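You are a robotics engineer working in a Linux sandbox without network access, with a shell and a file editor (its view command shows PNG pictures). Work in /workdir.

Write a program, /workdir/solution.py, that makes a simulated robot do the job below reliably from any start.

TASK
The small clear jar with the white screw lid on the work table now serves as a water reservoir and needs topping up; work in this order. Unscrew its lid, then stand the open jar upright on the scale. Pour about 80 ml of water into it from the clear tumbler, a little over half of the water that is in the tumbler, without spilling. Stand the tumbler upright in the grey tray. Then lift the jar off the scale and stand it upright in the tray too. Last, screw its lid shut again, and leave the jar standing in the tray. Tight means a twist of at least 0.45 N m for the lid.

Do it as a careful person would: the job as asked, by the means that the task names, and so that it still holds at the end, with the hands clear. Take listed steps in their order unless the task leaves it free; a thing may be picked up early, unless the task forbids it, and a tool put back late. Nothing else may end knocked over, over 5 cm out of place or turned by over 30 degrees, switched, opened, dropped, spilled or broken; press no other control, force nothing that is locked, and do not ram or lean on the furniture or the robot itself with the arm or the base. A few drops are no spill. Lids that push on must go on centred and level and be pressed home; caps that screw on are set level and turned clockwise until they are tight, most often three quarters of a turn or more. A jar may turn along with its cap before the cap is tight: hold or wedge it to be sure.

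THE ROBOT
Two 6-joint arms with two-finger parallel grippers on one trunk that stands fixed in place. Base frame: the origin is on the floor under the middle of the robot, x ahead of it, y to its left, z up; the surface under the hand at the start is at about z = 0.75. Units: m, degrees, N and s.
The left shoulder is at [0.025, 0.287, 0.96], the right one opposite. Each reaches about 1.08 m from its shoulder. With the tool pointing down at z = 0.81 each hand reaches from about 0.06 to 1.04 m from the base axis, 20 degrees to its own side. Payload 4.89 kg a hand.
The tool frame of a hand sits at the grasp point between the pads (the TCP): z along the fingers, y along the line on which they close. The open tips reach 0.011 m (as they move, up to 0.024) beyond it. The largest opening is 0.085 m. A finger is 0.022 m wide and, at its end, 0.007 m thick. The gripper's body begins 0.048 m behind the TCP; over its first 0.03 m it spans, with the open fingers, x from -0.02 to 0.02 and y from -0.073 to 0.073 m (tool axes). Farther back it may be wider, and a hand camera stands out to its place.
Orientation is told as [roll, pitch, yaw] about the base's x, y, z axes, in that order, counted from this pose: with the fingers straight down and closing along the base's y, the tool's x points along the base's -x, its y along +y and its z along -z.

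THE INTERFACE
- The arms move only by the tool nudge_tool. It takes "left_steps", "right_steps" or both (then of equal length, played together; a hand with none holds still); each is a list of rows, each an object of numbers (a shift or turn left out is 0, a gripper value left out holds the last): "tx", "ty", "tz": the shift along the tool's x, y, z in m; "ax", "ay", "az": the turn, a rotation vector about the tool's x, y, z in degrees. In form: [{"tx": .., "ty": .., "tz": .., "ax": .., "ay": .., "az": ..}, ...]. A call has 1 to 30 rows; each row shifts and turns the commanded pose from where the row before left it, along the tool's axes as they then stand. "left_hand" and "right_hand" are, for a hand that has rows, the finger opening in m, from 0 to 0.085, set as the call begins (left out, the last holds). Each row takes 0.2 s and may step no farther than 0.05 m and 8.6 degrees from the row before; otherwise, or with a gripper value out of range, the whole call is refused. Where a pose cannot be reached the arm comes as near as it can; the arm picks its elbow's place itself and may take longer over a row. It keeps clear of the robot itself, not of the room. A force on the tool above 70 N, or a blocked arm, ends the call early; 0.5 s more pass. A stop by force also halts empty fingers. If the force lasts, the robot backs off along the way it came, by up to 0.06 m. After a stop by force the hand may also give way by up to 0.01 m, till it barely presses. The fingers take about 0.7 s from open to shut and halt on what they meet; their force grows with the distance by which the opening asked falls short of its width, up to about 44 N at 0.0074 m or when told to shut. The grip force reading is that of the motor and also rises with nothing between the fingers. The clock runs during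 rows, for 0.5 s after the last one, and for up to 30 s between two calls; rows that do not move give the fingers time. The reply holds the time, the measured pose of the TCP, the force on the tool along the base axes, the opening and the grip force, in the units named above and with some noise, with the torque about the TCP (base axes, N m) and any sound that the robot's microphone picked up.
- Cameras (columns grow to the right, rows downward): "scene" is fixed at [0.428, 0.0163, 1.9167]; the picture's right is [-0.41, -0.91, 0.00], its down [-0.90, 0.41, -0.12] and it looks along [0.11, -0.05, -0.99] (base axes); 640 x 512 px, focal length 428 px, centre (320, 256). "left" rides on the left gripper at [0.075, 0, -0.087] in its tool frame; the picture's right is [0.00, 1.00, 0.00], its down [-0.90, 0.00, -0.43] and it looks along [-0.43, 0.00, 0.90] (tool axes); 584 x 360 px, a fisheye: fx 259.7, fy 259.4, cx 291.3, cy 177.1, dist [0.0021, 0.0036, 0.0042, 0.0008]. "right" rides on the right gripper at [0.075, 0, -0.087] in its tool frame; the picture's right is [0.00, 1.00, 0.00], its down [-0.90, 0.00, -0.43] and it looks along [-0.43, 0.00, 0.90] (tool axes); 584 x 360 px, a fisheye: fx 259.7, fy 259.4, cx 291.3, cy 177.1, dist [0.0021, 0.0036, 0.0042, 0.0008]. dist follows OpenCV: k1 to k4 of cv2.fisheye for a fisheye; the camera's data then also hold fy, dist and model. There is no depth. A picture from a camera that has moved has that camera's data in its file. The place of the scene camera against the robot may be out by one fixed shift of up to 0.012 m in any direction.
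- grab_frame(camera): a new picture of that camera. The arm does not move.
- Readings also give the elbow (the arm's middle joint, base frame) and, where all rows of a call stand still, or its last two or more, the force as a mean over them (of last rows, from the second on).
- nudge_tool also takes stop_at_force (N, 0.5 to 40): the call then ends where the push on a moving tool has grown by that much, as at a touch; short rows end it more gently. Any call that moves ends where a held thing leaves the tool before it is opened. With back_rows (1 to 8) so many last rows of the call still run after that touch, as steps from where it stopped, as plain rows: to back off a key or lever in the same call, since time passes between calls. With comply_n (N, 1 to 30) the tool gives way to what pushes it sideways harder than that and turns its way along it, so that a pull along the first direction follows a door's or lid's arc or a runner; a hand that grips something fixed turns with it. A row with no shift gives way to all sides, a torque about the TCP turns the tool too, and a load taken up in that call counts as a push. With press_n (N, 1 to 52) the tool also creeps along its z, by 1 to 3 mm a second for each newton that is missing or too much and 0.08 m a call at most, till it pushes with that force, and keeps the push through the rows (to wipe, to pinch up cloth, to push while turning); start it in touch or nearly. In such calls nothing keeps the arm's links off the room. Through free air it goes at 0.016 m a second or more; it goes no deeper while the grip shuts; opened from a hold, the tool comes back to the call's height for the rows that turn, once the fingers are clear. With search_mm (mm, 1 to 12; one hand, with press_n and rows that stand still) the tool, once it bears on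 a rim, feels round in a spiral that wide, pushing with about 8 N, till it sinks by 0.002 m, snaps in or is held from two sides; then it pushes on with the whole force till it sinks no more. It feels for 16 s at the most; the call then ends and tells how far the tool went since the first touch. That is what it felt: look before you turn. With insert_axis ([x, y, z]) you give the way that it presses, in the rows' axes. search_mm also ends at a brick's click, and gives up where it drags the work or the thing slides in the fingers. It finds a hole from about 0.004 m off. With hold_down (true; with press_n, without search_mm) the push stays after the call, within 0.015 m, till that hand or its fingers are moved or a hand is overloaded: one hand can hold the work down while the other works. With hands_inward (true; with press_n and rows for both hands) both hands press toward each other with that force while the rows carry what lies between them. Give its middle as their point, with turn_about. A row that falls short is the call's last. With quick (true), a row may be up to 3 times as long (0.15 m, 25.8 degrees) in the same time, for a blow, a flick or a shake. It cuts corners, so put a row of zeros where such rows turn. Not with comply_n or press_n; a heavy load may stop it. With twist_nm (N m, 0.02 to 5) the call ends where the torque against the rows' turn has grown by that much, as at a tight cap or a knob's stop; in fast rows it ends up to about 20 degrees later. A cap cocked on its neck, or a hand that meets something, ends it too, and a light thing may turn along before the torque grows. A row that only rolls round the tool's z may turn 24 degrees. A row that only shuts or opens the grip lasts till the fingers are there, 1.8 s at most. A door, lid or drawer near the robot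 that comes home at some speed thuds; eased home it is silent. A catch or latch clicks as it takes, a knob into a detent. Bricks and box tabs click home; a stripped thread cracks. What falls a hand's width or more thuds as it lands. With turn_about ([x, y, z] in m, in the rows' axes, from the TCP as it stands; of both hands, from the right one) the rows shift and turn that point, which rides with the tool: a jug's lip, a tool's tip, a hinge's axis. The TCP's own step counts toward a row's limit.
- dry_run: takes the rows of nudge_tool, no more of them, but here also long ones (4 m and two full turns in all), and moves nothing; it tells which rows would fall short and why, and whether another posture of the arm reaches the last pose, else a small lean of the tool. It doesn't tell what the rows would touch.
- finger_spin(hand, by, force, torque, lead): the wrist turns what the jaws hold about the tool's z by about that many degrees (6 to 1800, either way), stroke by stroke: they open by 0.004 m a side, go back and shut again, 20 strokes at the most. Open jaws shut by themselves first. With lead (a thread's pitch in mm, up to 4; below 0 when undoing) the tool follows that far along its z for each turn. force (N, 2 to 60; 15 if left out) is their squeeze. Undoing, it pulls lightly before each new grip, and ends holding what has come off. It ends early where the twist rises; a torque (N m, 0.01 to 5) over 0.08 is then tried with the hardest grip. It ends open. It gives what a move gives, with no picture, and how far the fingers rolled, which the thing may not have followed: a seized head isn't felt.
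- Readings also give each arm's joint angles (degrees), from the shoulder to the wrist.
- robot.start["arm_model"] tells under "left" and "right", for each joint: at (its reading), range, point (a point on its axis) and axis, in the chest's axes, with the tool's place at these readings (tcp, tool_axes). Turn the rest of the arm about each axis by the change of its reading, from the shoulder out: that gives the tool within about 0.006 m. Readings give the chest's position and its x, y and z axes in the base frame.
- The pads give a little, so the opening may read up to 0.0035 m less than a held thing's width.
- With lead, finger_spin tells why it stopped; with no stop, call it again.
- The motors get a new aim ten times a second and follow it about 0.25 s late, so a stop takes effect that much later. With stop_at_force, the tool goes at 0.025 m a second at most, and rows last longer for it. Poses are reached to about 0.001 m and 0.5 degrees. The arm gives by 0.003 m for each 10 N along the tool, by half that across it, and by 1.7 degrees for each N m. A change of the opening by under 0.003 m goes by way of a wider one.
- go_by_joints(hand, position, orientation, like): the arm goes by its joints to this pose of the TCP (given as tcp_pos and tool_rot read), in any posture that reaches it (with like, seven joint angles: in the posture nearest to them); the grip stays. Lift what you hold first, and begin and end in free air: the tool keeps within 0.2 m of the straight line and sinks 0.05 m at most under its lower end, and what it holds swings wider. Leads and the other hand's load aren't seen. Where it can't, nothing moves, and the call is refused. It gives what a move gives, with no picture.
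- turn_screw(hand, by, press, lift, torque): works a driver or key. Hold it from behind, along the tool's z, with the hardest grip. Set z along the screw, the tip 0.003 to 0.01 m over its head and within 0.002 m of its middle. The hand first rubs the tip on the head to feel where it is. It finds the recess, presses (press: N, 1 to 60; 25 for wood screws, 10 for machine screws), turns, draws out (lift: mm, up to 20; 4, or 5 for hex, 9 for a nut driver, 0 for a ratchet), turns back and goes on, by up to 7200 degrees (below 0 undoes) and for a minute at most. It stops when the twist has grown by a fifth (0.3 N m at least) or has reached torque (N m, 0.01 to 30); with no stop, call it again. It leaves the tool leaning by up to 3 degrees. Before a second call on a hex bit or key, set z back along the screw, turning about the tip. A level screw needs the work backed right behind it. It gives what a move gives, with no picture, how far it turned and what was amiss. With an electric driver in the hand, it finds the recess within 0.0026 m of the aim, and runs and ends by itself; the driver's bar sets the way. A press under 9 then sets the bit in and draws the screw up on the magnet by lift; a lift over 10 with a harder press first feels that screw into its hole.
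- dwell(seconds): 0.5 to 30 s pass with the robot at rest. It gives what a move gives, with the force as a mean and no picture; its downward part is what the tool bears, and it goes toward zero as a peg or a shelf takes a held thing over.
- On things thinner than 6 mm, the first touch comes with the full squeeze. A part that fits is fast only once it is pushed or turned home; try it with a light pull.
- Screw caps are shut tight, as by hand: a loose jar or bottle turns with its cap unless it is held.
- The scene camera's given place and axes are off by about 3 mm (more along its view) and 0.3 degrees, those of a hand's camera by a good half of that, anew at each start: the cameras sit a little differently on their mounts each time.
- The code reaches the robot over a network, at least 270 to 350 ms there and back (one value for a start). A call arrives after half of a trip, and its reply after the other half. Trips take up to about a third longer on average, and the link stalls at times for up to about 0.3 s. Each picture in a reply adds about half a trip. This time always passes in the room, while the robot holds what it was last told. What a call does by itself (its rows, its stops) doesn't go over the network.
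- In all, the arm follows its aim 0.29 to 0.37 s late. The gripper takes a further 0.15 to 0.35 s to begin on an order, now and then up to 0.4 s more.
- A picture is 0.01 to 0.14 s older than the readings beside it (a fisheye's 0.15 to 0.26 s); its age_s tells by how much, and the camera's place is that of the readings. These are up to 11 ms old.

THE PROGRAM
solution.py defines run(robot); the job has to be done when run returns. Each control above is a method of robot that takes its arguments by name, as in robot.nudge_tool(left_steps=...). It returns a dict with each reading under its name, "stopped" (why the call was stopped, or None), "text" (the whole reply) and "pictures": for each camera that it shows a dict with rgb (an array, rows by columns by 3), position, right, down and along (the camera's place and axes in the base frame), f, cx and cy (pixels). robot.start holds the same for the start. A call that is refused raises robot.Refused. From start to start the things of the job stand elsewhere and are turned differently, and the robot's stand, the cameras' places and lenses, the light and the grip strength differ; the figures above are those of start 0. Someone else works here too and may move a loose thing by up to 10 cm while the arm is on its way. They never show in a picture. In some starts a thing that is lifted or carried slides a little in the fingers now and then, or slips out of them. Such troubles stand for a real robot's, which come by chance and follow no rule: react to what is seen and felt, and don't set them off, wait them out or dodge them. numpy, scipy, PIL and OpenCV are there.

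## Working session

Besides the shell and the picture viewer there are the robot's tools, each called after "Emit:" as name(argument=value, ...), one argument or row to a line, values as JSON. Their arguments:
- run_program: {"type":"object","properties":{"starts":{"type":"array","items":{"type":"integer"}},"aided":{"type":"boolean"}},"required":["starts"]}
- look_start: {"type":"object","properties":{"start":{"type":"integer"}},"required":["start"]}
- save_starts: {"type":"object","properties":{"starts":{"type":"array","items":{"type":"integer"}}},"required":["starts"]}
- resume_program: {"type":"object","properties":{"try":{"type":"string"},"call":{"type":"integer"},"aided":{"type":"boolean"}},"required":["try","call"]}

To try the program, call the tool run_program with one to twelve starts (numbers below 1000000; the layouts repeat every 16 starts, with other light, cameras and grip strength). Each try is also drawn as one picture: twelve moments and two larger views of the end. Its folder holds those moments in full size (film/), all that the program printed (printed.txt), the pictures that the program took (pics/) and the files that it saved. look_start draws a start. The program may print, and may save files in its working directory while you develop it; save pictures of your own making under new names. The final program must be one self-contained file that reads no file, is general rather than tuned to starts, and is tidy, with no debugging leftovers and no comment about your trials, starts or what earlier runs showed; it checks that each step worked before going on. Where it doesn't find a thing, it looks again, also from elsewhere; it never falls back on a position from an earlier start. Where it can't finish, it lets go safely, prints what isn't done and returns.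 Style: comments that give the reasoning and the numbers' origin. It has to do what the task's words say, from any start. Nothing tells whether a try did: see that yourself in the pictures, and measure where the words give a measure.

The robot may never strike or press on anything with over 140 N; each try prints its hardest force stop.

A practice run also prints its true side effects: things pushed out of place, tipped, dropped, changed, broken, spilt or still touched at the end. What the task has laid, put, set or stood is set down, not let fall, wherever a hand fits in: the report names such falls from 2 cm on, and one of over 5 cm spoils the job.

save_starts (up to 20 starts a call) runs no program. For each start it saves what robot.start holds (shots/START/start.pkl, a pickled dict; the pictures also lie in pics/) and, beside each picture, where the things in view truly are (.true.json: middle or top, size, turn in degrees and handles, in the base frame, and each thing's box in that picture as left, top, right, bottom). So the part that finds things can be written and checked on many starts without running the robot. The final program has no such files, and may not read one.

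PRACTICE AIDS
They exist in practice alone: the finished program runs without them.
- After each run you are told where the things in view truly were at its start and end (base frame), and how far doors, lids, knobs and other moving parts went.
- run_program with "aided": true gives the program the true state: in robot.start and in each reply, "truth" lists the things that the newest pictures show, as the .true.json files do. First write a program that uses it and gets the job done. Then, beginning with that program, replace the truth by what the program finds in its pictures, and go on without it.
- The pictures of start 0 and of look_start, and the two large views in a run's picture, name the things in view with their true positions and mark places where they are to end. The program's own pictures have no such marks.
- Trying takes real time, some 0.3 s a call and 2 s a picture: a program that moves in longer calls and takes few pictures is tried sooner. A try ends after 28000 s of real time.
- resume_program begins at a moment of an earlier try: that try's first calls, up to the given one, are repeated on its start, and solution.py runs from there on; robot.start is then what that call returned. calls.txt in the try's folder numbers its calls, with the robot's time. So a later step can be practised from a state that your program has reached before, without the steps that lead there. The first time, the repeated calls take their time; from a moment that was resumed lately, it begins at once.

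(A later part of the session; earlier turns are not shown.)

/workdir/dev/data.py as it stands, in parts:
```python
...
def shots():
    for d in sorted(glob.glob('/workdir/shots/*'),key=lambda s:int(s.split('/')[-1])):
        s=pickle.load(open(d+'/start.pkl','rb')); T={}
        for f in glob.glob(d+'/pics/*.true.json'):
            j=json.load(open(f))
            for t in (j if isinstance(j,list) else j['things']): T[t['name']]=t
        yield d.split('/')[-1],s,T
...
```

```bash
cd /workdir; cat dev/aided1.py
```

```text
import pickle
JAR_GRIP, TUMBLER_GRIP = 0.078, 0.052
TUMBLER_DIP = 16.0

def runs_of(values, step):
    return np.split(np.array(values), np.where(np.diff(values) > step)[0] + 1) if len(values) else []

class Job:
    def __init__(self, robot):
        self.robot = robot
        self.readings = dict(robot.start)
        self.left, self.right = (Arm(robot, self.readings, s) for s in ("left", "right"))
        self.standing = {}
        self.T = {}
        self.n = 0

    def log(self, arm, what):
        print("%6.1f %-14s %s p %s w %.4f g %.0f F %s T %s" % (self.readings["time"], what, arm.side[0], arm.p, arm.width, arm.read("grip_force"), arm.read("contact_force"), arm.read("ft_torque")),
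              [l for l in self.readings["text"].split("\n") if not l.startswith(("left", "right", "chest", "time"))])

    def snap(self, camera, name):
        rep = self.robot.grab_frame(camera=camera)
        for t in rep["truth"]:
            self.T[t["name"]] = t
        self.n += 1
        pickle.dump(dict(pic=rep["pictures"][camera], truth=rep["truth"], readings={k: v for k, v in self.readings.items() if k not in ("pictures", "truth")}), open("%02d_%s_%s.pkl" % (self.n, camera, name), "wb"))

    def show(self, *names):
        print("       ", [(n, self.T[n]["centre"], self.T[n]["yaw"], self.T[n]["tilt"], {k: v for k, v in self.T[n].items() if k not in ("name", "centre", "yaw", "tilt", "size", "box")}) for n in names])

    def xy(self, n):
        return np.array(self.T[n]["centre"][:2])

    def obstacles(self, arm, without=()):
        other = self.left if arm is self.right else self.right
        return np.vstack([other.present_shape()] + [b for n, b in self.standing.items() if n not in without])

    def clear(self, arm, path, obstacles, margin):
        for s in np.linspace(0, 1, 16):
            shape = arm.shape(*path(s), arm.flipped, arm.width, bend=5)
            if shape is None or gap(shape, obstacles) < margin:
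                return False
        return True

    def travel(self, arm, p, R, lowest):
        obstacles = self.obstacles(arm)
        for z in np.arange(lowest, 1.2, 0.04):
            a, b = at(arm.p, max(z, arm.p[2])), at(p, max(z, p[2]))
            legs = [arm.straight(arm.p, arm.R, a, arm.R), arm.swing(a, arm.R, b, R), arm.straight(b, R, p, R)]
            if self.clear(arm, legs[1], obstacles, 0.012):
                if a[2] - arm.p[2] > 0.002:
                    arm.move(a)
                arm.follow(arm.swing(arm.p, arm.R, b, R))
                if b[2] - p[2] > 0.002:
                    arm.move(p, R)
                return
        raise Trouble("no way for %s to %s" % (arm.side, p))

    def side_azimuth(self, arm, xy, z, dip, name):
        obstacles = self.obstacles(arm, [name])
        best = None
        for az in range(-150, 150, 5):
            R = from_side(az, dip)
            poses = [at(xy, z + up) - back * heading(az) for back, up in ((0, 0), (0.07, 0), (0.07, 0.12), (0, 0.06))]
            shapes = [arm.shape(p, R, True) for p in poses]
            if any(s is None for s in shapes):
                continue
            room = min(gap(s, obstacles) for s in shapes)
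            qs = np.array([arm.solve(p, R, True)[0] for p in poses])
            score = min(room, 0.04) * 1000 + min(160 - qs[:, 2].max(), qs[:, 2].min(), 30) - abs(abs(qs[0, 4]) - 90) * 0.15
            if room > 0.008 and (best is None or score > best[0]):
                best = score, az
        if best is None:
            raise Trouble("no side grasp of " + name)
        return best[1]

    def strokes(self, xy, z, obstacles):
        best = None
        for lean in (0, 15, 25, 35):
            good = []
            for az in range(-120, 65, 5):
                s = self.left.shape(at(xy, z), from_above(az, lean), False, 0.074, bend=16)
                if s is not None and gap(s, obstacles) > 0.009:
                    good.append(az)
            for r in runs_of(good, 5):
                span = min(r[-1] - r[0], 120)
                if best is None or span - lean * 0.7 > best[0]:
                    mid = (r[0] + r[-1]) / 2
                    best = span - lean * 0.7, lean, mid - span / 2, mid + span / 2
        return best

    def run(self):
        L, R = self.left, self.right
        L.move(np.array([0.5, 0.52, 1.12]), from_above(0))
        R.move(np.array([0.55, -0.5, 1.12]), from_above(0))
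        R.change_posture(np.array([0.62, -0.55, 1.08]), from_side(-15, 15), True)
        self.snap("scene", "survey")
        J, U = "silica gel jar", "tumbler"
        jar, tum = self.xy(J), self.xy(U)
        self.standing = {"jar": upright_balls(at(jar, TABLE), JAR_R, SHUT_H), "tumbler": upright_balls(at(tum, TABLE), TUMBLER_R, TUMBLER_H)}
        z = TABLE + JAR_GRIP
        for k in range(3):
            az = self.side_azimuth(R, jar, z, 1, "jar"); print("jar az", az)
            Rg = from_side(az, 1)
            self.travel(R, at(jar, z + 0.12) - 0.07 * heading(az), Rg, 0.95)
            self.snap("right", "jar_hover")
            if norm(self.xy(J) - jar) < 0.005:
                R.move(at(jar, z) - 0.07 * heading(az), Rg)
                self.snap("right", "jar_pre")
                if norm(self.xy(J) - jar) < 0.005: break
                R.move(R.p + 0.12 * UP)
            jar = self.xy(J); print("JAR MOVED", jar); self.standing["jar"] = upright_balls(at(jar, TABLE), JAR_R, SHUT_H)
        g = at(jar, z) - 0.006 * heading(az)
        R.move(g, Rg, step=0.015); R.settle(g, Rg)
        self.snap("right", "jar_open")
        R.grip(0.0); self.log(R, "jar gripped")
        self.snap("right", "jar_held"); self.show(J)
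        del self.standing["jar"]
        R.load = upright_balls(np.zeros(3), JAR_R, SHUT_H); R.load[:, :3] = (R.load[:, :3] + at(jar, TABLE) - R.p) @ R.R
        spot = max((np.array([x, y]) for x in (0.46, 0.5, 0.54) for y in (-0.08, -0.14, -0.2, -0.26)), key=lambda s: min(norm(s - tum), 0.22) - 0.1 * norm(s - [0.5, -0.14]))
        az = self.side_azimuth(R, spot, z, 1, "jar"); print("spot", spot, az)
        Rg = from_side(az, 1)
        self.travel(R, at(spot, z + 0.012) - 0.006 * heading(az), Rg, z + 0.035); self.log(R, "over spot")
        self.snap("right", "jar_carried"); self.show(J)
        print(R.touch(-0.02 * UP)); self.log(R, "jar down")
        R.load = np.zeros((0, 4))
        self.snap("right", "jar_down"); self.show(J, "lid")
        jar = self.xy(J)
        def lid_z(bottom, lean): return bottom + 0.002 + 0.019 * np.cos(np.radians(lean)) + 0.011 * np.sin(np.radians(lean))
        _, lean, lo, hi = self.strokes(jar, lid_z(0.856, 0), self.obstacles(L)); print("strokes", lean, lo, hi)
        zl = lid_z(0.856, lean)
        self.travel(L, at(jar, zl + 0.06), from_above(lo, lean), 0.95)
        self.snap("left", "lid_hover")
        L.grip(0.074)
        L.move(at(jar, zl), from_above(lo, lean), step=0.015); L.settle(at(jar, zl), from_above(lo, lean)); self.log(L, "at lid")
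        self.snap("left", "lid_open"); self.snap("right", "lid_open")
        for k in range(8):
            L.grip(0.0); self.log(L, "lid gripped")
            for part in (0.08, 0.12, 0.8):
                st = L.follow(L.about(at(jar, 0), UP, (hi - lo) * part), spin=5); self.log(L, "turned")
            self.log(R, "")
            self.snap("right", "stroke"); self.show(J, "lid")
            z0 = L.p[2]
            held = L.touch(0.006 * UP, force=6); self.log(L, "pulled")
            if not held:
                break
            L.move(at(L.p, z0))
            L.grip(0.074)
            self.snap("right", "stroke_open"); self.show(J, "lid")
            zl = lid_z(self.T["lid"]["centre"][2] - 0.0075, lean)
            L.follow(L.about(at(jar, 0), UP, lo - hi)); L.settle(at(jar, zl), from_above(lo, lean))
        L.move(L.p + 0.02 * UP, step=0.005); self.log(L, "lid off")
        self.snap("right", "lid_off"); self.snap("left", "lid_off"); self.show(J, "lid")
        L.move(L.p + 0.06 * UP)
        self.snap("right", "jar_open_top"); self.snap("left", "jar_open_top")
        self.travel(L, np.array([0.42, 0.22, 0.98]), from_above(-20, lean), 0.96)
        pan = np.array(self.T["kitchen scale pan"]["top"][:2])
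        zs = SCALE_TOP + JAR_GRIP
        az = self.side_azimuth(R, pan, zs, 1, "jar"); Rg = from_side(az, 1); print("scale az", az)
        R.load = upright_balls(np.zeros(3), JAR_R, JAR_H); R.load[:, :3] = (R.load[:, :3] + at(jar, TABLE) - R.p) @ R.R
        self.travel(R, at(pan, zs + 0.012) - 0.006 * heading(az), Rg, zs + 0.018)
        self.snap("right", "over_scale"); self.show(J)
        print(R.touch(-0.02 * UP)); self.log(R, "on scale")
        R.grip(OPEN); R.load = np.zeros((0, 4))
        self.snap("right", "released"); self.show(J)
        R.move(R.p - 0.07 * heading(az), step=0.015)
        self.snap("right", "backed"); self.show(J)
        jar = self.xy(J); self.standing["jar"] = upright_balls(at(jar, SCALE_TOP), JAR_R, JAR_H)
        self.travel(R, np.array([0.62, -0.5, 1.0]), from_side(-10, 15), 0.9)
        # lid down
        self.travel(L, at(spot, lid_z(TABLE, lean) + 0.012), from_above(-50, lean), 0.85)
        self.snap("left", "lid_carried"); self.show("lid")
        print(L.touch(-0.02 * UP)); self.log(L, "lid down")
        L.grip(0.08); L.move(L.p + 0.07 * UP)
        self.snap("left", "lid_lying"); self.show("lid")
        self.travel(L, np.array([0.55, 0.42, 1.1]), from_above(0), 1.0); L.grip(OPEN)
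        L.change_posture(np.array([0.65, 0.42, 1.08]), from_side(0, TUMBLER_DIP), True)
        self.snap("scene", "survey2")
        tum = self.xy(U); z = TABLE + TUMBLER_GRIP
        for k in range(3):
            self.standing["tumbler"] = upright_balls(at(tum, TABLE), TUMBLER_R, TUMBLER_H)
            az = self.side_azimuth(L, tum, z, TUMBLER_DIP, "tumbler"); print("tumbler az", az)
            Rg = from_side(az, TUMBLER_DIP)
            self.travel(L, at(tum, z + 0.12) - 0.07 * heading(az), Rg, 0.95)
            self.snap("left", "tum_hover")
            if norm(self.xy(U) - tum) < 0.005:
                L.move(at(tum, z) - 0.07 * heading(az), Rg); L.settle(at(tum, z) - 0.07 * heading(az), Rg)
                self.snap("left", "tum_pre")
                if norm(self.xy(U) - tum) < 0.005: break
                L.move(L.p + 0.12 * UP)
            tum = self.xy(U); print("TUMBLER MOVED", tum)
        g = at(tum, z) - 0.003 * heading(az)
        print(L.move(g, Rg, step=0.005, stop_at_force=5)); self.log(L, "at tumbler")
        self.snap("left", "tum_open"); self.show(U)
        L.grip(0.0); self.log(L, "tumbler gripped")
        self.snap("left", "tum_held"); self.show(U)
        tum = self.xy(U)
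        del self.standing["tumbler"]
        L.load = upright_balls(np.zeros(3), TUMBLER_R, TUMBLER_H); L.load[:, :3] = (L.load[:, :3] + at(tum, TABLE) - L.p) @ L.R
        rim_in_tool = (at(tum, TABLE + TUMBLER_H) - L.p) @ L.R
        az = -25.0; Rg = from_side(az, TUMBLER_DIP); toward = heading(az - 90)
        mouth = at(jar, SCALE_TOP + JAR_H)
        lip_in_tool = rim_in_tool + (toward * TUMBLER_R) @ Rg
        def pour_pose(tilt):
            Rp = turn(heading(az), tilt) @ Rg
            lip = mouth - toward * np.interp(tilt, [0, 40, 48], [0.055, 0.02, 0.009]) + UP * np.interp(tilt, [0, 48, 66], [0.03, 0.024, 0.016])
            return lip - Rp @ lip_in_tool, Rp
        self.travel(L, *pour_pose(0), z + 0.035); self.log(L, "beside jar")
        self.snap("left", "beside"); self.show(U)
        disp = pan + [-0.104, 0.0]
        self.travel(R, at(disp, 0.815) - 0.04 * heading(50), from_side(50, 20), 0.85)
        self.snap("right", "display")
        print("gap", gap(L.shape(*pour_pose(65), True, 0.076), R.present_shape()), [round(gap(L.shape(*pour_pose(t), True, 0.076), self.standing["jar"]), 4) for t in (0, 20, 40, 48, 56, 66)])
        L.follow(lambda s: pour_pose(40 * s), step=0.01, spin=4); L.settle(*pour_pose(40))
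        self.snap("left", "tilt40"); self.snap("right", "tilt40"); self.show(U)
        t = 40
        for t2 in range(42, 67, 2):
            L.move(*pour_pose(t2), step=0.01, spin=1); t = t2
            self.snap("right", "tilt%d" % t); L.wait(1.0); self.snap("right", "tilt%db" % t); self.log(L, "tilt %d" % t); self.show(U, J)
            if t in (56, 64): self.snap("left", "tilt%d" % t)
        L.follow(lambda s: pour_pose(t * (1 - s)), step=0.01, spin=4)
        self.snap("right", "poured"); self.show(U, J)
        self.travel(R, np.array([0.55, -0.25, 0.95]), from_side(15, 15), 0.9)
        tray = self.T["print tray"]; c = np.array(tray["top"][:2]); long = heading(tray["yaw"] % 180)[:2]; far = np.array([long[1], -long[0]])
        ts = c + 0.072 * long - 0.02 * far; z = TRAY_FLOOR + TUMBLER_GRIP
        az = self.side_azimuth(L, ts, z, TUMBLER_DIP, "tumbler"); print("tray az", az)
        self.travel(L, at(ts, z + 0.035) - 0.003 * heading(az), from_side(az, TUMBLER_DIP), z + 0.035)
        self.snap("left", "over_tray"); self.show(U)
        L.move(L.p - 0.025 * UP, step=0.01)
        print(L.touch(-0.02 * UP)); self.log(L, "tumbler down")
        L.grip(OPEN); L.load = np.zeros((0, 4))
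        L.move(L.p - 0.06 * heading(az) + 0.012 * UP, step=0.008)
        self.snap("left", "tum_in_tray"); self.show(U)
        self.standing["tumbler"] = upright_balls(at(self.xy(U), TRAY_FLOOR), TUMBLER_R, TUMBLER_H)
        self.travel(L, np.array([0.65, 0.42, 1.08]), from_side(0, TUMBLER_DIP), 0.95)
        L.change_posture(np.array([0.5, 0.5, 1.12]), from_above(0), False)
        self.snap("scene", "survey3")
        az = self.side_azimuth(R, jar, zs, 1, "jar"); Rg = from_side(az, 1)
        self.travel(R, at(jar, zs) - 0.07 * heading(az), Rg, 0.9)
        self.snap("right", "jar2_pre")
        g = at(self.xy(J), zs) - 0.006 * heading(az)
        R.move(g, Rg, step=0.015); R.settle(g, Rg); R.grip(0.0); self.log(R, "jar gripped")
        del self.standing["jar"]
        R.load = upright_balls(np.zeros(3), JAR_R, JAR_H); R.load[:, :3] = (R.load[:, :3] + at(jar, SCALE_TOP) - R.p) @ R.R
        best = None; z = TRAY_FLOOR + JAR_GRIP
        for along in (-0.035, -0.055, -0.075):
            js = c + along * long - 0.031 * far
            for az in (30, 35, 40, 45):
                s = R.shape(at(js, z) - 0.006 * heading(az), from_side(az, 1), True, bend=14)
                if s is None or gap(s, self.standing["tumbler"]) < 0.01: continue
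                st = self.strokes(js, 0.88, np.vstack([s[:-len(R.load)], self.standing["tumbler"]]))
                if st and (best is None or st[0] > best[0][0]): best = st, js, az
        (_, lean, lo, hi), js, az = best; print("tray plan", best)
        Rg = from_side(az, 1)
        self.travel(R, at(js, z + 0.035) - 0.006 * heading(az), Rg, z + 0.035)
        self.snap("right", "jar_over_tray"); self.show(J)
        R.move(R.p - 0.025 * UP, step=0.01)
        print(R.touch(-0.02 * UP)); self.log(R, "jar in tray")
        R.grip(OPEN); R.load = np.zeros((0, 4)); self.snap("right", "jar_in_tray"); self.show(J)
        lid = self.xy("lid"); Rl = from_above(-45, lean); zl = lid_z(TABLE, lean)
        self.travel(L, at(lid, zl + 0.08), Rl, 0.95)
        self.snap("left", "lid2_hover"); lid = self.xy("lid")
        L.move(at(lid, zl), Rl, step=0.015); L.settle(at(lid, zl), Rl); L.grip(0.0); self.log(L, "lid gripped")
        self.snap("left", "lid2_held"); self.show("lid")
        lid_in_tool = (at(self.xy("lid"), TABLE) - L.p) @ L.R
        R.grip(0.0); self.snap("right", "jar_hold"); self.show(J); jar = self.xy(J)
        Rl = from_above(hi, lean); p = at(jar, TRAY_FLOOR + JAR_H + 0.006) - Rl @ lid_in_tool
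        self.travel(L, p + 0.03 * UP, Rl, 0.93)
        self.snap("left", "lid_over30"); self.snap("right", "lid_over30")
        L.move(p, Rl, step=0.01); L.settle(p, Rl)
        self.snap("left", "lid_over"); self.snap("right", "lid_over"); self.show(J, "lid")
        print(L.touch(-0.022 * UP, force=4)); self.log(L, "lid set")
        self.snap("right", "lid_set"); self.show(J, "lid")
        for k in range(10):
            st = L.follow(L.about(at(jar, 0), UP, lo - hi, -0.003 * (hi - lo) / 360 * UP), spin=3, twist_nm=0.5); self.log(L, "screwed"); self.log(R, "")
            self.snap("right", "screw"); self.show(J, "lid")
            if st:
                for _ in range(2):
                    L.follow(L.about(at(jar, 0), UP, -2), spin=1); self.log(L, "more"); self.snap("right", "screw"); self.show(J, "lid")
                break
            L.grip(0.074)
            self.snap("right", "screw_open"); self.show(J, "lid")
            zl = lid_z(self.T["lid"]["centre"][2] - 0.0075, lean)
            L.follow(L.about(at(jar, 0), UP, hi - lo)); L.settle(at(jar, zl), from_above(hi, lean)); L.grip(0.0); self.log(L, "regripped")
        L.grip(0.076); L.move(L.p + 0.07 * UP)
        R.grip(OPEN); R.move(R.p - 0.08 * heading(az) + 0.01 * UP, step=0.015)
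        self.snap("right", "end"); self.show(J, "lid", U)

def run(robot):
    Job(robot).run()
```

```bash
cd /workdir; cat dev/pour_common.py dev/pour2.py dev/lib.py dev/data.py dev/pm.py dev/pr.sh; cat dev/screw1.py
```

```text
def setup(robot, az=-35.0, side=50.0):
    j = Job(robot); L = j.left
    j.snap("left", "start"); j.show("silica gel jar", "tumbler")
    Rg = from_side(az, TUMBLER_DIP); toward = heading(az - side); axis = np.cross(UP, toward)
    mouth = at(j.xy("silica gel jar"), SCALE_TOP + JAR_H)
    rim_in_tool = (np.array(j.T["tumbler"]["centre"]) + 0.046 * UP - L.p) @ L.R
    print(rim_in_tool @ Rg.T)
    lip_in_tool = rim_in_tool + (toward * TUMBLER_R) @ Rg
    def pose(tilt, off, h):
        Rp = turn(axis, tilt) @ Rg
        return mouth + toward * off + UP * h - Rp @ lip_in_tool, Rp
    def rows(poses):
        return [dict(zip(("tx", "ty", "tz", "ax", "ay", "az"), map(float, np.r_[Ra.T @ (pb - pa), Ra.T @ turn_between(Ra, Rb)]))) for (pa, Ra), (pb, Rb) in zip(poses, poses[1:])]
    def play(keys):
        L.call("nudge_tool", left_steps=rows([(L.p, L.R)] + [pose(*k) for k in keys]))
    return j, L, pose, play
def height(t, off):
    return 0.006 + (0.0275 + off) / np.tan(np.radians(t))
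def run(robot):
    j, L, pose, play = setup(robot)
    off = 0.002
    L.move(*pose(0, -0.055, 0.05), step=0.02, spin=5)
    L.follow(lambda s: pose(42 * s, -0.055 + (0.055 + off) * s ** 1.5, 0.05 - (0.05 - height(42, off)) * s ** 3), step=0.01, spin=5)
    print(L.p - pose(42, off, height(42, off))[0], turn_between(L.R, pose(42, off, height(42, off))[1]))
    play([(t, off, height(t, off)) for t in (45, 51, 58, 64, 67.5, 67.5, 67.5, 67.5, 67.5, 62, 54, 47, 44)])
    j.snap("right", "back"); L.wait(1); j.snap("right", "end"); j.show("silica gel jar")
import sys,glob
for f in sorted(glob.glob('/workdir/src/[1-3]*.py')): exec(compile(open(f).read(),f,'exec'))
from data import *
np.set_printoptions(precision=4,suppress=True,linewidth=160)
MOUNT0=dict(left=np.array([.0747,.0025,-.0858]),right=np.array([.0750,-.0005,-.0864]))
def view0(pat):
    pic,T,r=snap(pat); side='left' if '_left_' in glob.glob('/workdir/runs/'+pat+'*.pkl')[0] else 'right'
    a=Arm(None,r,side); return View(pic,a.p+a.R@MOUNT0[side]),T,a
def foot(T,n): return np.array(T[n]['centre'][:2]+[T[n]['foot_top_z'][0]])
J='silica gel jar'
import pickle,glob,json,numpy as np
def shots():
    for d in sorted(glob.glob('/workdir/shots/*'),key=lambda s:int(s.split('/')[-1])):
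        s=pickle.load(open(d+'/start.pkl','rb')); T={}
        for f in glob.glob(d+'/pics/*.true.json'):
            j=json.load(open(f))
            for t in (j if isinstance(j,list) else j['things']): T[t['name']]=t
        yield d.split('/')[-1],s,T
def snap(pat):
    f=glob.glob('/workdir/runs/'+pat+'*.pkl')[0]; d=pickle.load(open(f,'rb')); return d['pic'],{t['name']:t for t in d['truth']},d['readings']
import sys,pickle,glob,cv2,numpy as np
# pm.py out cols scale crop(x0,y0,x1,y1|-) files...
out,cols,sc,crop=sys.argv[1],int(sys.argv[2]),float(sys.argv[3]),sys.argv[4]; ims=[]
for f in sys.argv[5:]:
    im=(cv2.imread(f) if f.endswith('png') else pickle.load(open(f,'rb'))['pic']['rgb'][...,::-1])
    if crop!='-':
        x0,y0,x1,y1=map(int,crop.split(',')); im=im[y0:y1,x0:x1]
    im=cv2.resize(im,None,fx=sc,fy=sc,interpolation=cv2.INTER_CUBIC if sc>1 else cv2.INTER_AREA).copy()
    cv2.putText(im,f.split('/')[-1][:-4],(3,12),0,0.45,(0,0,255),1); ims.append(im)
h=max(i.shape[0] for i in ims);w=max(i.shape[1] for i in ims)
M=np.zeros((h*((len(ims)+cols-1)//cols),w*cols,3),np.uint8)
for k,i in enumerate(ims): M[k//cols*h:k//cols*h+i.shape[0],k%cols*w:k%cols*w+i.shape[1]]=i
cv2.imwrite(out,M)
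#!/bin/bash
sed -e "s/stopped in row \([0-9]*\) ([a-z]* hand): the \([a-z]*\).*/STOP \1 \2/; s/'foot_top_z': //g; s/silica gel //" runs/$1*/printed.txt | cut -c1-${2:-170}
def lid_z(bottom, lean): return bottom + 0.002 + 0.019 * np.cos(np.radians(lean)) + 0.011 * np.sin(np.radians(lean))
def run(robot):
    j = Job(robot); L, R = j.left, j.right; J = "silica gel jar"
    R.touch(-0.006 * UP)
    j.snap("left", "high"); j.show(J, "lid")
    jar = j.xy(J); Rl = L.R
    lid_in_tool = (at(j.xy("lid"), j.T["lid"]["centre"][2] - 0.0075) - L.p) @ L.R
    def pose(off, z, Rl): return at(jar + off, z) - Rl @ lid_in_tool
    L.move(pose([0, 0], 0.895, Rl), Rl); j.snap("left", "h27"); j.snap("right", "h27")
    for off in ([0.004, 0], [0, 0.003], [-0.002, 0]):
        L.move(pose(off, 0.872, Rl), Rl, step=0.01)
        print(off, L.touch(-0.016 * UP, force=4)); j.log(L, "set")
        j.snap("right", "set"); j.show(J, "lid")
        if off[0] >= 0: L.move(L.p + 0.008 * UP)
    L.grip(0.074); j.snap("right", "let_go"); j.show(J, "lid")
    lean = 25; hi, lo = 0, -110
    zl = lid_z(j.T["lid"]["centre"][2] - 0.0075, lean)
    L.move(L.p + 0.02 * UP); L.move(at(jar, zl + 0.02), from_above(hi, lean)); L.move(at(jar, zl), from_above(hi, lean), step=0.01)
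    j.snap("left", "lean_open")
    L.grip(0); j.log(L, "gripped"); j.snap("left", "lean_held"); j.show(J, "lid")
    L.move(L.p + 0.035 * UP, step=0.008); j.snap("left", "lean_up"); j.snap("right", "lean_up"); j.show(J, "lid")
    L.move(L.p - 0.022 * UP, step=0.01)
    print(L.touch(-0.018 * UP, force=4)); j.log(L, "set")
    for k in range(5):
        st = L.follow(L.about(at(jar, 0), UP, lo - hi, -0.0035 * (hi - lo) / 360 * UP), spin=6, twist_nm=0.3); j.log(L, "screwed"); j.log(R, ""); print(bearing(L.R[:, 2]))
        j.snap("right", "screw"); j.show(J, "lid")
        if st:
            for _ in range(5):
                L.follow(L.about(at(jar, 0), UP, -3), spin=1); j.log(L, "more"); print(bearing(L.R[:, 2]), R.read("ft_torque")); j.snap("right", "screw"); j.show(J, "lid")
                if abs(L.read("ft_torque")[2]) > 1.0: break
            break
        L.grip(0.072)
        j.snap("right", "screw_open"); j.show(J, "lid")
        zl = lid_z(j.T["lid"]["centre"][2] - 0.0075, lean)
        L.follow(L.about(at(jar, 0), UP, hi - lo, (zl - L.p[2]) * UP), spin=8); L.grip(0.0); j.log(L, "regripped")
    L.grip(0.076); L.move(L.p + 0.07 * UP); j.snap("right", "end"); j.show(J, "lid")
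```

```bash
cd /workdir; cat runs/006_start0/printed.txt | cut -c1-330 | head -150; ls runs/006_start0
```

```text
jar az -40
  25.8 jar gripped    r p [ 0.5013 -0.423   0.8274] w 0.0715 g 43 F [0.6, 0.7, 0.4] T [0.01, -0.02, 0.01] []
        [('silica gel jar', [0.506, -0.427, 0.809], 172.0, 0, {'foot_top_z': [0.75, 0.868]})]
spot [ 0.5  -0.14] -5
  32.9 over spot      r p [ 0.4944 -0.1399  0.8405] w 0.0715 g 43 F [0.5, 0.0, -2.0] T [0.03, 0.01, -0.03] []
        [('silica gel jar', [0.501, -0.14, 0.822], -153.0, 0, {'foot_top_z': [0.763, 0.881]})]
True
  37.2 jar down       r p [ 0.4954 -0.1407  0.8273] w 0.0715 g 43 F [0.9, 0.2, 0.8] T [-0.08, 0.03, -0.03] ["stopped in row 15 (right hand): the force on the tool changed by as much as was asked; the commanded pose now lies on the row's line, as far along as the tool got"]
        [('silica gel jar', [0.501, -0.141, 0.809], -153.0, 0, {'foot_top_z': [0.75, 0.868]}), ('lid', [0.501, -0.141, 0.864], -153.0, 0, {'foot_top_z': [0.856, 0.872]})]
strokes 0 -90.0 30.0
  54.9 at lid         l p [ 0.5006 -0.1409  0.8766] w 0.0744 g 0 F [-0.2, -0.5, -0.5] T [-0.02, 0.02, 0.02] []
  58.4 lid gripped    l p [ 0.5003 -0.1411  0.8769] w 0.0612 g 43 F [0.5, 0.7, 0.0] T [0.01, 0.03, -0.01] []
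  60.2 turned         l p [ 0.5005 -0.141   0.877 ] w 0.0612 g 44 F [-1.6, 2.0, 0.1] T [0.05, 0.07, -0.76] []
  62.3 turned         l p [ 0.5004 -0.1412  0.8771] w 0.0612 g 44 F [-0.3, 0.5, 1.9] T [0.04, 0.04, -0.28] []
  67.7 turned         l p [ 0.5017 -0.1417  0.8783] w 0.0612 g 44 F [-3.5, 1.3, 4.9] T [-0.01, 0.05, -0.06] []
  67.7                r p [ 0.4951 -0.1412  0.8275] w 0.0715 g 43 F [2.2, -0.1, 0.5] T [0.01, 0.11, 0.05] []
        [('silica gel jar', [0.501, -0.141, 0.809], -153.0, 0, {'foot_top_z': [0.75, 0.868]}), ('lid', [0.501, -0.142, 0.865], -33.0, 0, {'foot_top_z': [0.858, 0.873]})]
  70.8 pulled         l p [ 0.502  -0.1416  0.8791] w 0.0612 g 44 F [-1.4, -0.1, -1.4] T [0.04, 0.0, -0.04] ["stopped in row 8 (left hand): the force on the tool changed by as much as was asked; the commanded pose now lies on the row's line, as far along as the tool got"]
        [('silica gel jar', [0.501, -0.141, 0.81], -153.0, 0, {'foot_top_z': [0.751, 0.869]}), ('lid', [0.502, -0.142, 0.866], -33.0, 0, {'foot_top_z': [0.859, 0.874]})]
  83.6 lid gripped    l p [ 0.5014 -0.1414  0.8799] w 0.0608 g 43 F [-1.3, 0.5, -0.6] T [0.0, -0.01, 0.01] []
  85.5 turned         l p [ 0.5013 -0.1414  0.8798] w 0.0608 g 43 F [0.2, -0.6, 2.2] T [0.0, 0.01, -0.04] []
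  87.6 turned         l p [ 0.5013 -0.1416  0.8798] w 0.0608 g 42 F [-0.1, 1.8, 3.2] T [-0.02, 0.03, -0.05] []
  93.1 turned         l p [ 0.5016 -0.1413  0.881 ] w 0.0608 g 43 F [-0.8, -1.5, 3.1] T [0.15, 0.01, -0.06] []
  93.1                r p [ 0.4954 -0.1408  0.8281] w 0.0715 g 43 F [0.5, 1.3, -4.1] T [-0.24, -0.01, 0.04] []
        [('silica gel jar', [0.501, -0.141, 0.809], -153.0, 0, {'foot_top_z': [0.75, 0.869]}), ('lid', [0.502, -0.141, 0.867], 87.0, 0, {'foot_top_z': [0.859, 0.875]})]
  96.3 pulled         l p [ 0.5017 -0.1412  0.8829] w 0.0608 g 43 F [0.0, 0.6, -0.5] T [-0.01, 0.0, 0.02] ["stopped in row 8 (left hand): the force on the tool changed by as much as was asked; the commanded pose now lies on the row's line, as far along as the tool got"]
        [('silica gel jar', [0.501, -0.141, 0.811], -153.0, 0, {'foot_top_z': [0.752, 0.87]}), ('lid', [0.502, -0.141, 0.869], 87.0, 0, {'foot_top_z': [0.861, 0.876]})]
 109.5 lid gripped    l p [ 0.5014 -0.1414  0.8822] w 0.0605 g 44 F [0.8, -0.2, 2.1] T [-0.01, 0.0, -0.02] []
 111.4 turned         l p [ 0.5014 -0.1411  0.8824] w 0.0605 g 43 F [0.4, -0.1, 0.2] T [0.01, -0.04, -0.04] []
 113.4 turned         l p [ 0.5017 -0.1412  0.8823] w 0.0605 g 44 F [0.5, -0.7, 2.4] T [0.01, 0.01, -0.08] []
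 118.8 turned         l p [ 0.5015 -0.1409  0.8825] w 0.0605 g 44 F [1.0, -0.1, 2.5] T [0.02, 0.0, -0.02] []
 118.8                r p [ 0.4952 -0.1402  0.8293] w 0.0715 g 43 F [-0.8, -0.7, -4.7] T [-0.02, 0.0, 0.01] []
        [('silica gel jar', [0.501, -0.141, 0.811], -153.0, 0, {'foot_top_z': [0.752, 0.87]}), ('lid', [0.501, -0.141, 0.869], -153.0, 0, {'foot_top_z': [0.861, 0.876]})]
 122.0 pulled         l p [ 0.5017 -0.1407  0.8884] w 0.0605 g 43 F [-0.1, -0.8, -0.7] T [0.02, 0.0, 0.0] []
 124.4 lid off        l p [ 0.5011 -0.1417  0.9073] w 0.0605 g 44 F [0.9, -0.4, 0.6] T [-0.01, -0.01, 0.0] []
        [('silica gel jar', [0.502, -0.141, 0.811], -153.0, 0, {'foot_top_z': [0.752, 0.87]}), ('lid', [0.501, -0.142, 0.894], -153.0, 0, {'foot_top_z': [0.886, 0.901]})]
scale az 25
        [('silica gel jar', [0.728, 0.061, 0.839], -123.0, 0, {'foot_top_z': [0.78, 0.899]})]
True
 143.6 on scale       r p [0.7224 0.0584 0.8457] w 0.0715 g 43 F [0.2, -0.1, 0.4] T [-0.04, 0.02, 0.0] ["stopped in row 15 (right hand): the force on the tool changed by as much as was asked; the commanded pose now lies on the row's line, as far along as the tool got"]
        [('silica gel jar', [0.727, 0.06, 0.827], -123.0, 0, {'foot_top_z': [0.768, 0.886]})]
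        [('silica gel jar', [0.727, 0.06, 0.827], -123.0, 0, {'foot_top_z': [0.768, 0.886]})]
        [('lid', [0.5, -0.14, 0.77], 126.0, 0, {'foot_top_z': [0.762, 0.778]})]
True
 164.8 lid down       l p [ 0.5005 -0.1393  0.7713] w 0.0605 g 43 F [-0.1, -0.4, 0.5] T [0.03, -0.03, 0.0] ["stopped in row 14 (left hand): the force on the tool changed by as much as was asked; the commanded pose now lies on the row's line, as far along as the tool got"]
        [('lid', [0.5, -0.139, 0.757], 126.0, 0, {'foot_top_z': [0.75, 0.765]})]
tumbler az -10
None
 196.2 at tumbler     l p [0.382  0.0843 0.7996] w 0.0852 g 0 F [-0.3, -0.9, -0.5] T [0.0, -0.03, 0.0] []
        [('tumbler', [0.385, 0.084, 0.796], 74.0, 0, {'foot_top_z': [0.75, 0.842]})]
 199.2 tumbler gripped l p [0.3817 0.0843 0.7996] w 0.0763 g 43 F [-1.1, 0.2, 0.7] T [0.01, -0.06, -0.05] []
        [('tumbler', [0.385, 0.084, 0.796], 74.0, 0, {'foot_top_z': [0.75, 0.842]})]
 208.0 beside jar     l p [0.7643 0.1475 0.8733] w 0.0763 g 43 F [-0.2, 0.1, -4.0] T [-0.01, -0.01, 0.04] []
        [('tumbler', [0.768, 0.146, 0.869], 59.0, 0, {'foot_top_z': [0.823, 0.916]})]
gap 0.08847103312033255 [0.0035, -0.0017, -0.0056, -0.009, -0.0069, -0.0037]
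        [('tumbler', [0.761, 0.133, 0.901], 57.0, 40, {'foot_top_z': [0.837, 0.964]})]
 224.4 tilt 42        l p [0.7556 0.1289 0.9055] w 0.0763 g 43 F [0.3, 0.4, -4.0] T [-0.02, 0.04, -0.02] []
        [('tumbler', [0.76, 0.13, 0.903], 57.0, 42, {'foot_top_z': [0.839, 0.966]}), ('silica gel jar', [0.727, 0.06, 0.827], -123.0, 0, {'foot_top_z': [0.768, 0.886]})]
 229.1 tilt 44        l p [0.7549 0.1267 0.9061] w 0.0763 g 43 F [-0.3, -0.6, -3.8] T [-0.01, 0.01, 0.03] []
        [('tumbler', [0.759, 0.128, 0.903], 57.0, 44, {'foot_top_z': [0.84, 0.967]}), ('silica gel jar', [0.727, 0.06, 0.827], -123.0, 0, {'foot_top_z': [0.768, 0.886]})]
 234.0 tilt 46        l p [0.754  0.1244 0.9093] w 0.0763 g 43 F [-0.2, -0.6, -4.0] T [-0.03, 0.05, -0.03] []
        [('tumbler', [0.758, 0.125, 0.907], 56.0, 46, {'foot_top_z': [0.843, 0.97]}), ('silica gel jar', [0.727, 0.06, 0.827], -123.0, 0, {'foot_top_z': [0.768, 0.886]})]
 238.9 tilt 48        l p [0.7519 0.1216 0.9113] w 0.0763 g 44 F [0.3, -0.2, -4.0] T [-0.03, 0.01, 0.0] []
        [('tumbler', [0.756, 0.123, 0.909], 56.0, 48, {'foot_top_z': [0.846, 0.972]}), ('silica gel jar', [0.727, 0.06, 0.827], -122.0, 0, {'foot_top_z': [0.768, 0.886]})]
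 243.9 tilt 50        l p [0.7519 0.1208 0.9112] w 0.0763 g 43 F [0.7, 0.3, -4.7] T [-0.04, 0.02, -0.01] []
        [('tumbler', [0.757, 0.122, 0.909], 56.0, 50, {'foot_top_z': [0.846, 0.972]}), ('silica gel jar', [0.727, 0.06, 0.827], -122.0, 0, {'foot_top_z': [0.768, 0.886]})]
 248.6 tilt 52        l p [0.7523 0.1233 0.9124] w 0.0763 g 43 F [-0.2, -0.1, -4.1] T [-0.03, 0.05, 0.03] []
        [('tumbler', [0.757, 0.124, 0.91], 55.0, 52, {'foot_top_z': [0.847, 0.973]}), ('silica gel jar', [0.727, 0.06, 0.827], -122.0, 0, {'foot_top_z': [0.768, 0.886]})]
 253.3 tilt 54        l p [0.7515 0.1203 0.914 ] w 0.0763 g 43 F [0.2, -0.9, -3.4] T [-0.03, 0.01, 0.01] []
        [('tumbler', [0.756, 0.122, 0.912], 55.0, 54, {'foot_top_z': [0.849, 0.974]}), ('silica gel jar', [0.727, 0.06, 0.827], -122.0, 0, {'foot_top_z': [0.768, 0.886]})]
 258.1 tilt 56        l p [0.7524 0.121  0.9156] w 0.0763 g 43 F [0.8, 0.3, -3.9] T [0.0, 0.02, -0.01] []
        [('tumbler', [0.757, 0.123, 0.914], 54.0, 56, {'foot_top_z': [0.852, 0.976]}), ('silica gel jar', [0.727, 0.06, 0.827], -122.0, 0, {'foot_top_z': [0.768, 0.886]})]
 263.5 tilt 58        l p [0.752  0.1212 0.916 ] w 0.0763 g 43 F [0.3, 0.0, -3.8] T [-0.04, 0.06, 0.01] []
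        [('tumbler', [0.757, 0.123, 0.914], 54.0, 59, {'foot_top_z': [0.853, 0.975]}), ('silica gel jar', [0.727, 0.06, 0.827], -122.0, 0, {'foot_top_z': [0.768, 0.886]})]
 268.2 tilt 60        l p [0.7518 0.1207 0.9172] w 0.0763 g 43 F [-0.1, -0.3, -4.0] T [0.0, 0.0, 0.01] []
        [('tumbler', [0.756, 0.122, 0.915], 53.0, 60, {'foot_top_z': [0.854, 0.976]}), ('silica gel jar', [0.727, 0.06, 0.827], -122.0, 0, {'foot_top_z': [0.768, 0.886]})]
 272.8 tilt 62        l p [0.7504 0.1194 0.9181] w 0.0763 g 42 F [-0.3, -1.1, -2.9] T [-0.02, 0.03, 0.02] []
        [('tumbler', [0.755, 0.121, 0.916], 52.0, 62, {'foot_top_z': [0.856, 0.977]}), ('silica gel jar', [0.727, 0.06, 0.827], -122.0, 0, {'foot_top_z': [0.768, 0.886]})]
 277.7 tilt 64        l p [0.7517 0.1189 0.9198] w 0.0763 g 43 F [-0.6, 1.1, -2.4] T [0.0, 0.04, 0.02] []
        [('tumbler', [0.756, 0.121, 0.918], 52.0, 64, {'foot_top_z': [0.859, 0.978]}), ('silica gel jar', [0.727, 0.06, 0.827], -122.0, 0, {'foot_top_z': [0.768, 0.886]})]
 283.1 tilt 66        l p [0.7502 0.1195 0.92  ] w 0.0763 g 43 F [-0.3, -0.5, -3.4] T [-0.06, 0.06, -0.01] []
        [('tumbler', [0.755, 0.121, 0.919], 50.0, 66, {'foot_top_z': [0.86, 0.977]}), ('silica gel jar', [0.727, 0.06, 0.827], -122.0, 0, {'foot_top_z': [0.768, 0.886]})]
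        [('tumbler', [0.767, 0.146, 0.869], 59.0, 1, {'foot_top_z': [0.823, 0.916]}), ('silica gel jar', [0.727, 0.06, 0.827], -122.0, 0, {'foot_top_z': [0.768, 0.886]})]
tray az -5
        [('tumbler', [0.914, 0.207, 0.834], 79.0, 0, {'foot_top_z': [0.787, 0.88]})]
True
 306.5 tumbler down   l p [0.91   0.2075 0.804 ] w 0.0763 g 43 F [0.7, 0.2, -2.0] T [-0.01, -0.07, 0.01] ["stopped in row 14 (left hand): the force on the tool changed by as much as was asked; the commanded pose now lies on the row's line, as far along as the tool got"]
        [('tumbler', [0.914, 0.207, 0.8], 79.0, 0, {'foot_top_z': [0.754, 0.846]})]
 332.7 jar gripped    r p [0.722  0.0574 0.8458] w 0.0716 g 44 F [0.2, 1.0, 0.3] T [-0.01, 0.03, 0.03] []
tray plan ((np.float64(109.5), 15, np.float64(-105.0), np.float64(15.0)), array([0.90851699, 0.09992281]), 35)
        [('silica gel jar', [0.908, 0.103, 0.847], -111.0, 0, {'foot_top_z': [0.788, 0.906]})]
True
 345.5 jar in tray    r p [0.9034 0.0977 0.8317] w 0.0716 g 44 F [-0.9, 0.6, 0.8] T [0.0, 0.04, 0.04] ["stopped in row 12 (right hand): the force on the tool changed by as much as was asked; the commanded pose now lies on the row's line, as far along as the tool got"]
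        [('silica gel jar', [0.908, 0.101, 0.813], -111.0, 0, {'foot_top_z': [0.754, 0.872]})]
 366.1 lid gripped    l p [ 0.5007 -0.1338  1.15  ] w 0.0000 g 36 F [0.9, 0.2, 0.0] T [-0.03, 0.01, -0.03] []
        [('lid', [0.5, -0.139, 0.757], 126.0, 0, {'foot_top_z': [0.75, 0.765]})]
        [('silica gel jar', [0.908, 0.101, 0.813], -111.0, 0, {'foot_top_z': [0.754, 0.872]})]
Traceback (most recent call last):
  File "solution.py", line 571, in run
    Job(robot).run()
    ~~~~~~~~~~~~~~^^
  File "solution.py", line 549, in run
    self.travel(L, p + 0.03 * UP, Rl, 0.93)
    ~~~~~~~~~~~^^^^^^^^^^^^^^^^^^^^^^^^^^^^
  File "solution.py", line 338, in travel
    raise Trouble("no way for %s to %s" % (arm.side, p))
<run_path>.Trouble: no way for left to [0.90354736 0.10275474 1.30700578]
01_scene_survey.pkl
02_right_jar_hover.pkl
03_right_jar_pre.pkl
04_right_jar_open.pkl
05_right_jar_held.pkl
06_right_jar_carried.pkl
07_right_jar_down.pkl
08_left_lid_hover.pkl
09_left_lid_open.pkl
10_right_lid_open.pkl
11_right_stroke.pkl
12_right_stroke_open.pkl
13_right_stroke.pkl
14_right_stroke_open.pkl
15_right_stroke.pkl
16_right_lid_off.pkl
17_left_lid_off.pkl
18_right_jar_open_top.pkl
19_left_jar_open_top.pkl
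20_right_over_scale.pkl
21_right_released.pkl
22_right_backed.pkl
23_left_lid_carried.pkl
24_left_lid_lying.pkl
25_scene_survey2.pkl
26_left_tum_hover.pkl
27_left_tum_pre.pkl
28_left_tum_open.pkl
29_left_tum_held.pkl
30_left_beside.pkl
31_right_display.pkl
32_left_tilt40.pkl
33_right_tilt40.pkl
34_right_tilt42.pkl
35_right_tilt42b.pkl
36_right_tilt44.pkl
37_right_tilt44b.pkl
38_right_tilt46.pkl
39_right_tilt46b.pkl
40_right_tilt48.pkl
41_right_tilt48b.pkl
42_right_tilt50.pkl
43_right_tilt50b.pkl
44_right_tilt52.pkl
45_right_tilt52b.pkl
46_right_tilt54.pkl
47_right_tilt54b.pkl
48_right_tilt56.pkl
49_right_tilt56b.pkl
50_left_tilt56.pkl
51_right_tilt58.pkl
52_right_tilt58b.pkl
53_right_tilt60.pkl
54_right_tilt60b.pkl
55_right_tilt62.pkl
56_right_tilt62b.pkl
57_right_tilt64.pkl
58_right_tilt64b.pkl
59_left_tilt64.pkl
60_right_tilt66.pkl
61_right_tilt66b.pkl
62_right_poured.pkl
63_left_over_tray.pkl
64_left_tum_in_tray.pkl
65_scene_survey3.pkl
66_right_jar2_pre.pkl
67_right_jar_over_tray.pkl
68_right_jar_in_tray.pkl
69_left_lid2_hover.pkl
70_left_lid2_held.pkl
71_right_jar_hold.pkl
calls.txt
film
film.png
pics
printed.txt
solution.py
```

View /workdir/start0/pics/000_scene.png

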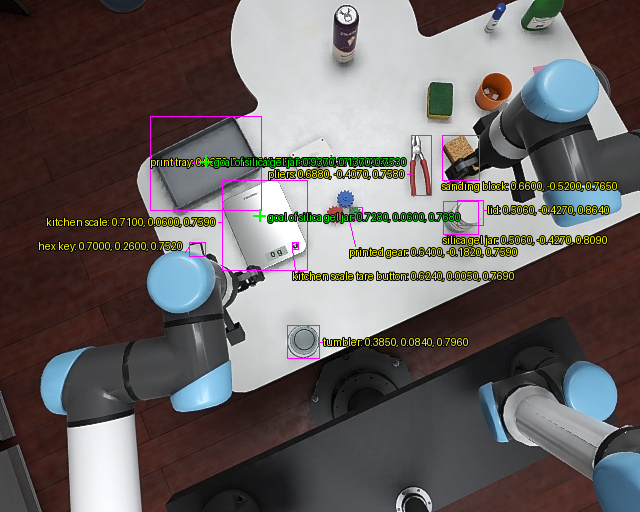

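```bash
cd /workdir; python dev/pm.py dev/a.png 4 0.75 - $(for i in 0 1 2 3 4 5 6 7 8 9 10 11 12 13 14 15; do ls shots/$i/pics/*scene.png; done); cd dev; python - <<'E'
from data import *
for n,s,T in shots():
    if int(n)<16:
        print(n,[(k[:12],[round(x,2) for x in v.get('centre',v.get('top'))[:2]],round(v['size'][2],3) if len(v.get('size',[]))>2 else None) for k,v in T.items() if not k.startswith('kitchen scale ') and k!='lid'])
E
```

```text
0 [('silica gel j', [0.51, -0.43], 0.118), ('tumbler', [0.39, 0.08], 0.092), ('print tray', [0.94, 0.14], None), ('kitchen scal', [0.71, 0.06], 0.018), ('hex key', [0.7, 0.26], 0.005), ('pliers', [0.69, -0.41], 0.016), ('sanding bloc', [0.66, -0.52], 0.03), ('printed gear', [0.64, -0.18], 0.018)]
1 [('silica gel j', [0.4, -0.18], 0.118), ('tumbler', [0.46, 0.12], 0.092), ('print tray', [0.94, 0.23], None), ('hex key', [0.7, 0.31], 0.005), ('printed gear', [0.69, -0.12], 0.018), ('pliers', [0.69, -0.36], 0.016)]
2 [('silica gel j', [0.37, -0.28], 0.118), ('tumbler', [0.47, 0.05], 0.092), ('print tray', [0.94, 0.13], None), ('hex key', [0.7, 0.21], 0.005)]
3 [('silica gel j', [0.43, -0.3], 0.118), ('tumbler', [0.48, 0.13], 0.092), ('print tray', [0.93, 0.22], None), ('printed gear', [0.69, -0.17], 0.018), ('hex key', [0.7, 0.26], 0.005), ('pliers', [0.69, -0.41], 0.016)]
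4 [('silica gel j', [0.54, -0.24], 0.118), ('tumbler', [0.45, -0.03], 0.092), ('print tray', [0.96, 0.09], None)]
5 [('silica gel j', [0.4, -0.02], 0.118), ('tumbler', [0.53, 0.03], 0.092), ('print tray', [0.94, 0.18], None), ('hex key', [0.7, 0.26], 0.005), ('printed gear', [0.69, -0.17], 0.018), ('kitchen scal', [0.71, 0.06], 0.018)]
6 [('silica gel j', [0.64, -0.3], 0.118), ('tumbler', [0.44, 0.02], 0.092), ('print tray', [0.94, 0.18], None)]
7 [('silica gel j', [0.54, -0.26], 0.118), ('tumbler', [0.36, 0.13], 0.092), ('print tray', [0.94, 0.23], None)]
8 [('silica gel j', [0.49, -0.09], 0.118), ('tumbler', [0.52, 0.28], 0.092), ('print tray', [0.95, 0.18], None), ('hex key', [0.7, 0.31], 0.005), ('printed gear', [0.69, -0.12], 0.018), ('kitchen scal', [0.71, 0.11], 0.018)]
9 [('silica gel j', [0.46, 0.04], 0.118), ('tumbler', [0.36, 0.16], 0.092), ('print tray', [0.9, 0.13], None)]
10 [('silica gel j', [0.59, -0.05], 0.118), ('tumbler', [0.41, 0.05], 0.092), ('print tray', [0.98, 0.13], None), ('printed gear', [0.74, -0.23], 0.018), ('hex key', [0.75, 0.21], 0.005)]
11 [('silica gel j', [0.41, -0.33], 0.118), ('tumbler', [0.59, 0.26], 0.092), ('print tray', [0.94, 0.19], None), ('printed gear', [0.69, -0.17], 0.018), ('pliers', [0.69, -0.41], 0.016)]
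12 [('silica gel j', [0.4, -0.33], 0.118), ('tumbler', [0.37, 0.05], 0.092), ('print tray', [0.94, 0.18], None), ('printed gear', [0.66, -0.13], 0.018), ('pliers', [0.69, -0.41], 0.016), ('sanding bloc', [0.66, -0.52], 0.03), ('printed bloc', [0.83, -0.14], 0.022), ('kitchen scal', [0.71, 0.06], 0.018)]
13 [('silica gel j', [0.5, -0.21], 0.118), ('tumbler', [0.56, 0.0], 0.092), ('print tray', [1.0, 0.03], None), ('printed gear', [0.71, -0.18], 0.018), ('pliers', [0.74, -0.46], 0.016), ('hex key', [0.75, 0.21], 0.005), ('sanding bloc', [0.71, -0.57], 0.03), ('kitchen scal', [0.76, 0.01], 0.018)]
14 [('silica gel j', [0.65, -0.21], 0.118), ('tumbler', [0.5, 0.28], 0.092), ('print tray', [0.94, 0.23], None), ('printed gear', [0.69, -0.12], 0.018), ('hex key', [0.7, 0.31], 0.005), ('pliers', [0.69, -0.36], 0.016), ('kitchen scal', [0.71, 0.11], 0.018)]
15 [('silica gel j', [0.44, -0.27], 0.118), ('tumbler', [0.49, 0.09], 0.092), ('print tray', [0.98, 0.18], None), ('kitchen scal', [0.76, 0.06], 0.018), ('printed gear', [0.69, -0.18], 0.018)]
```

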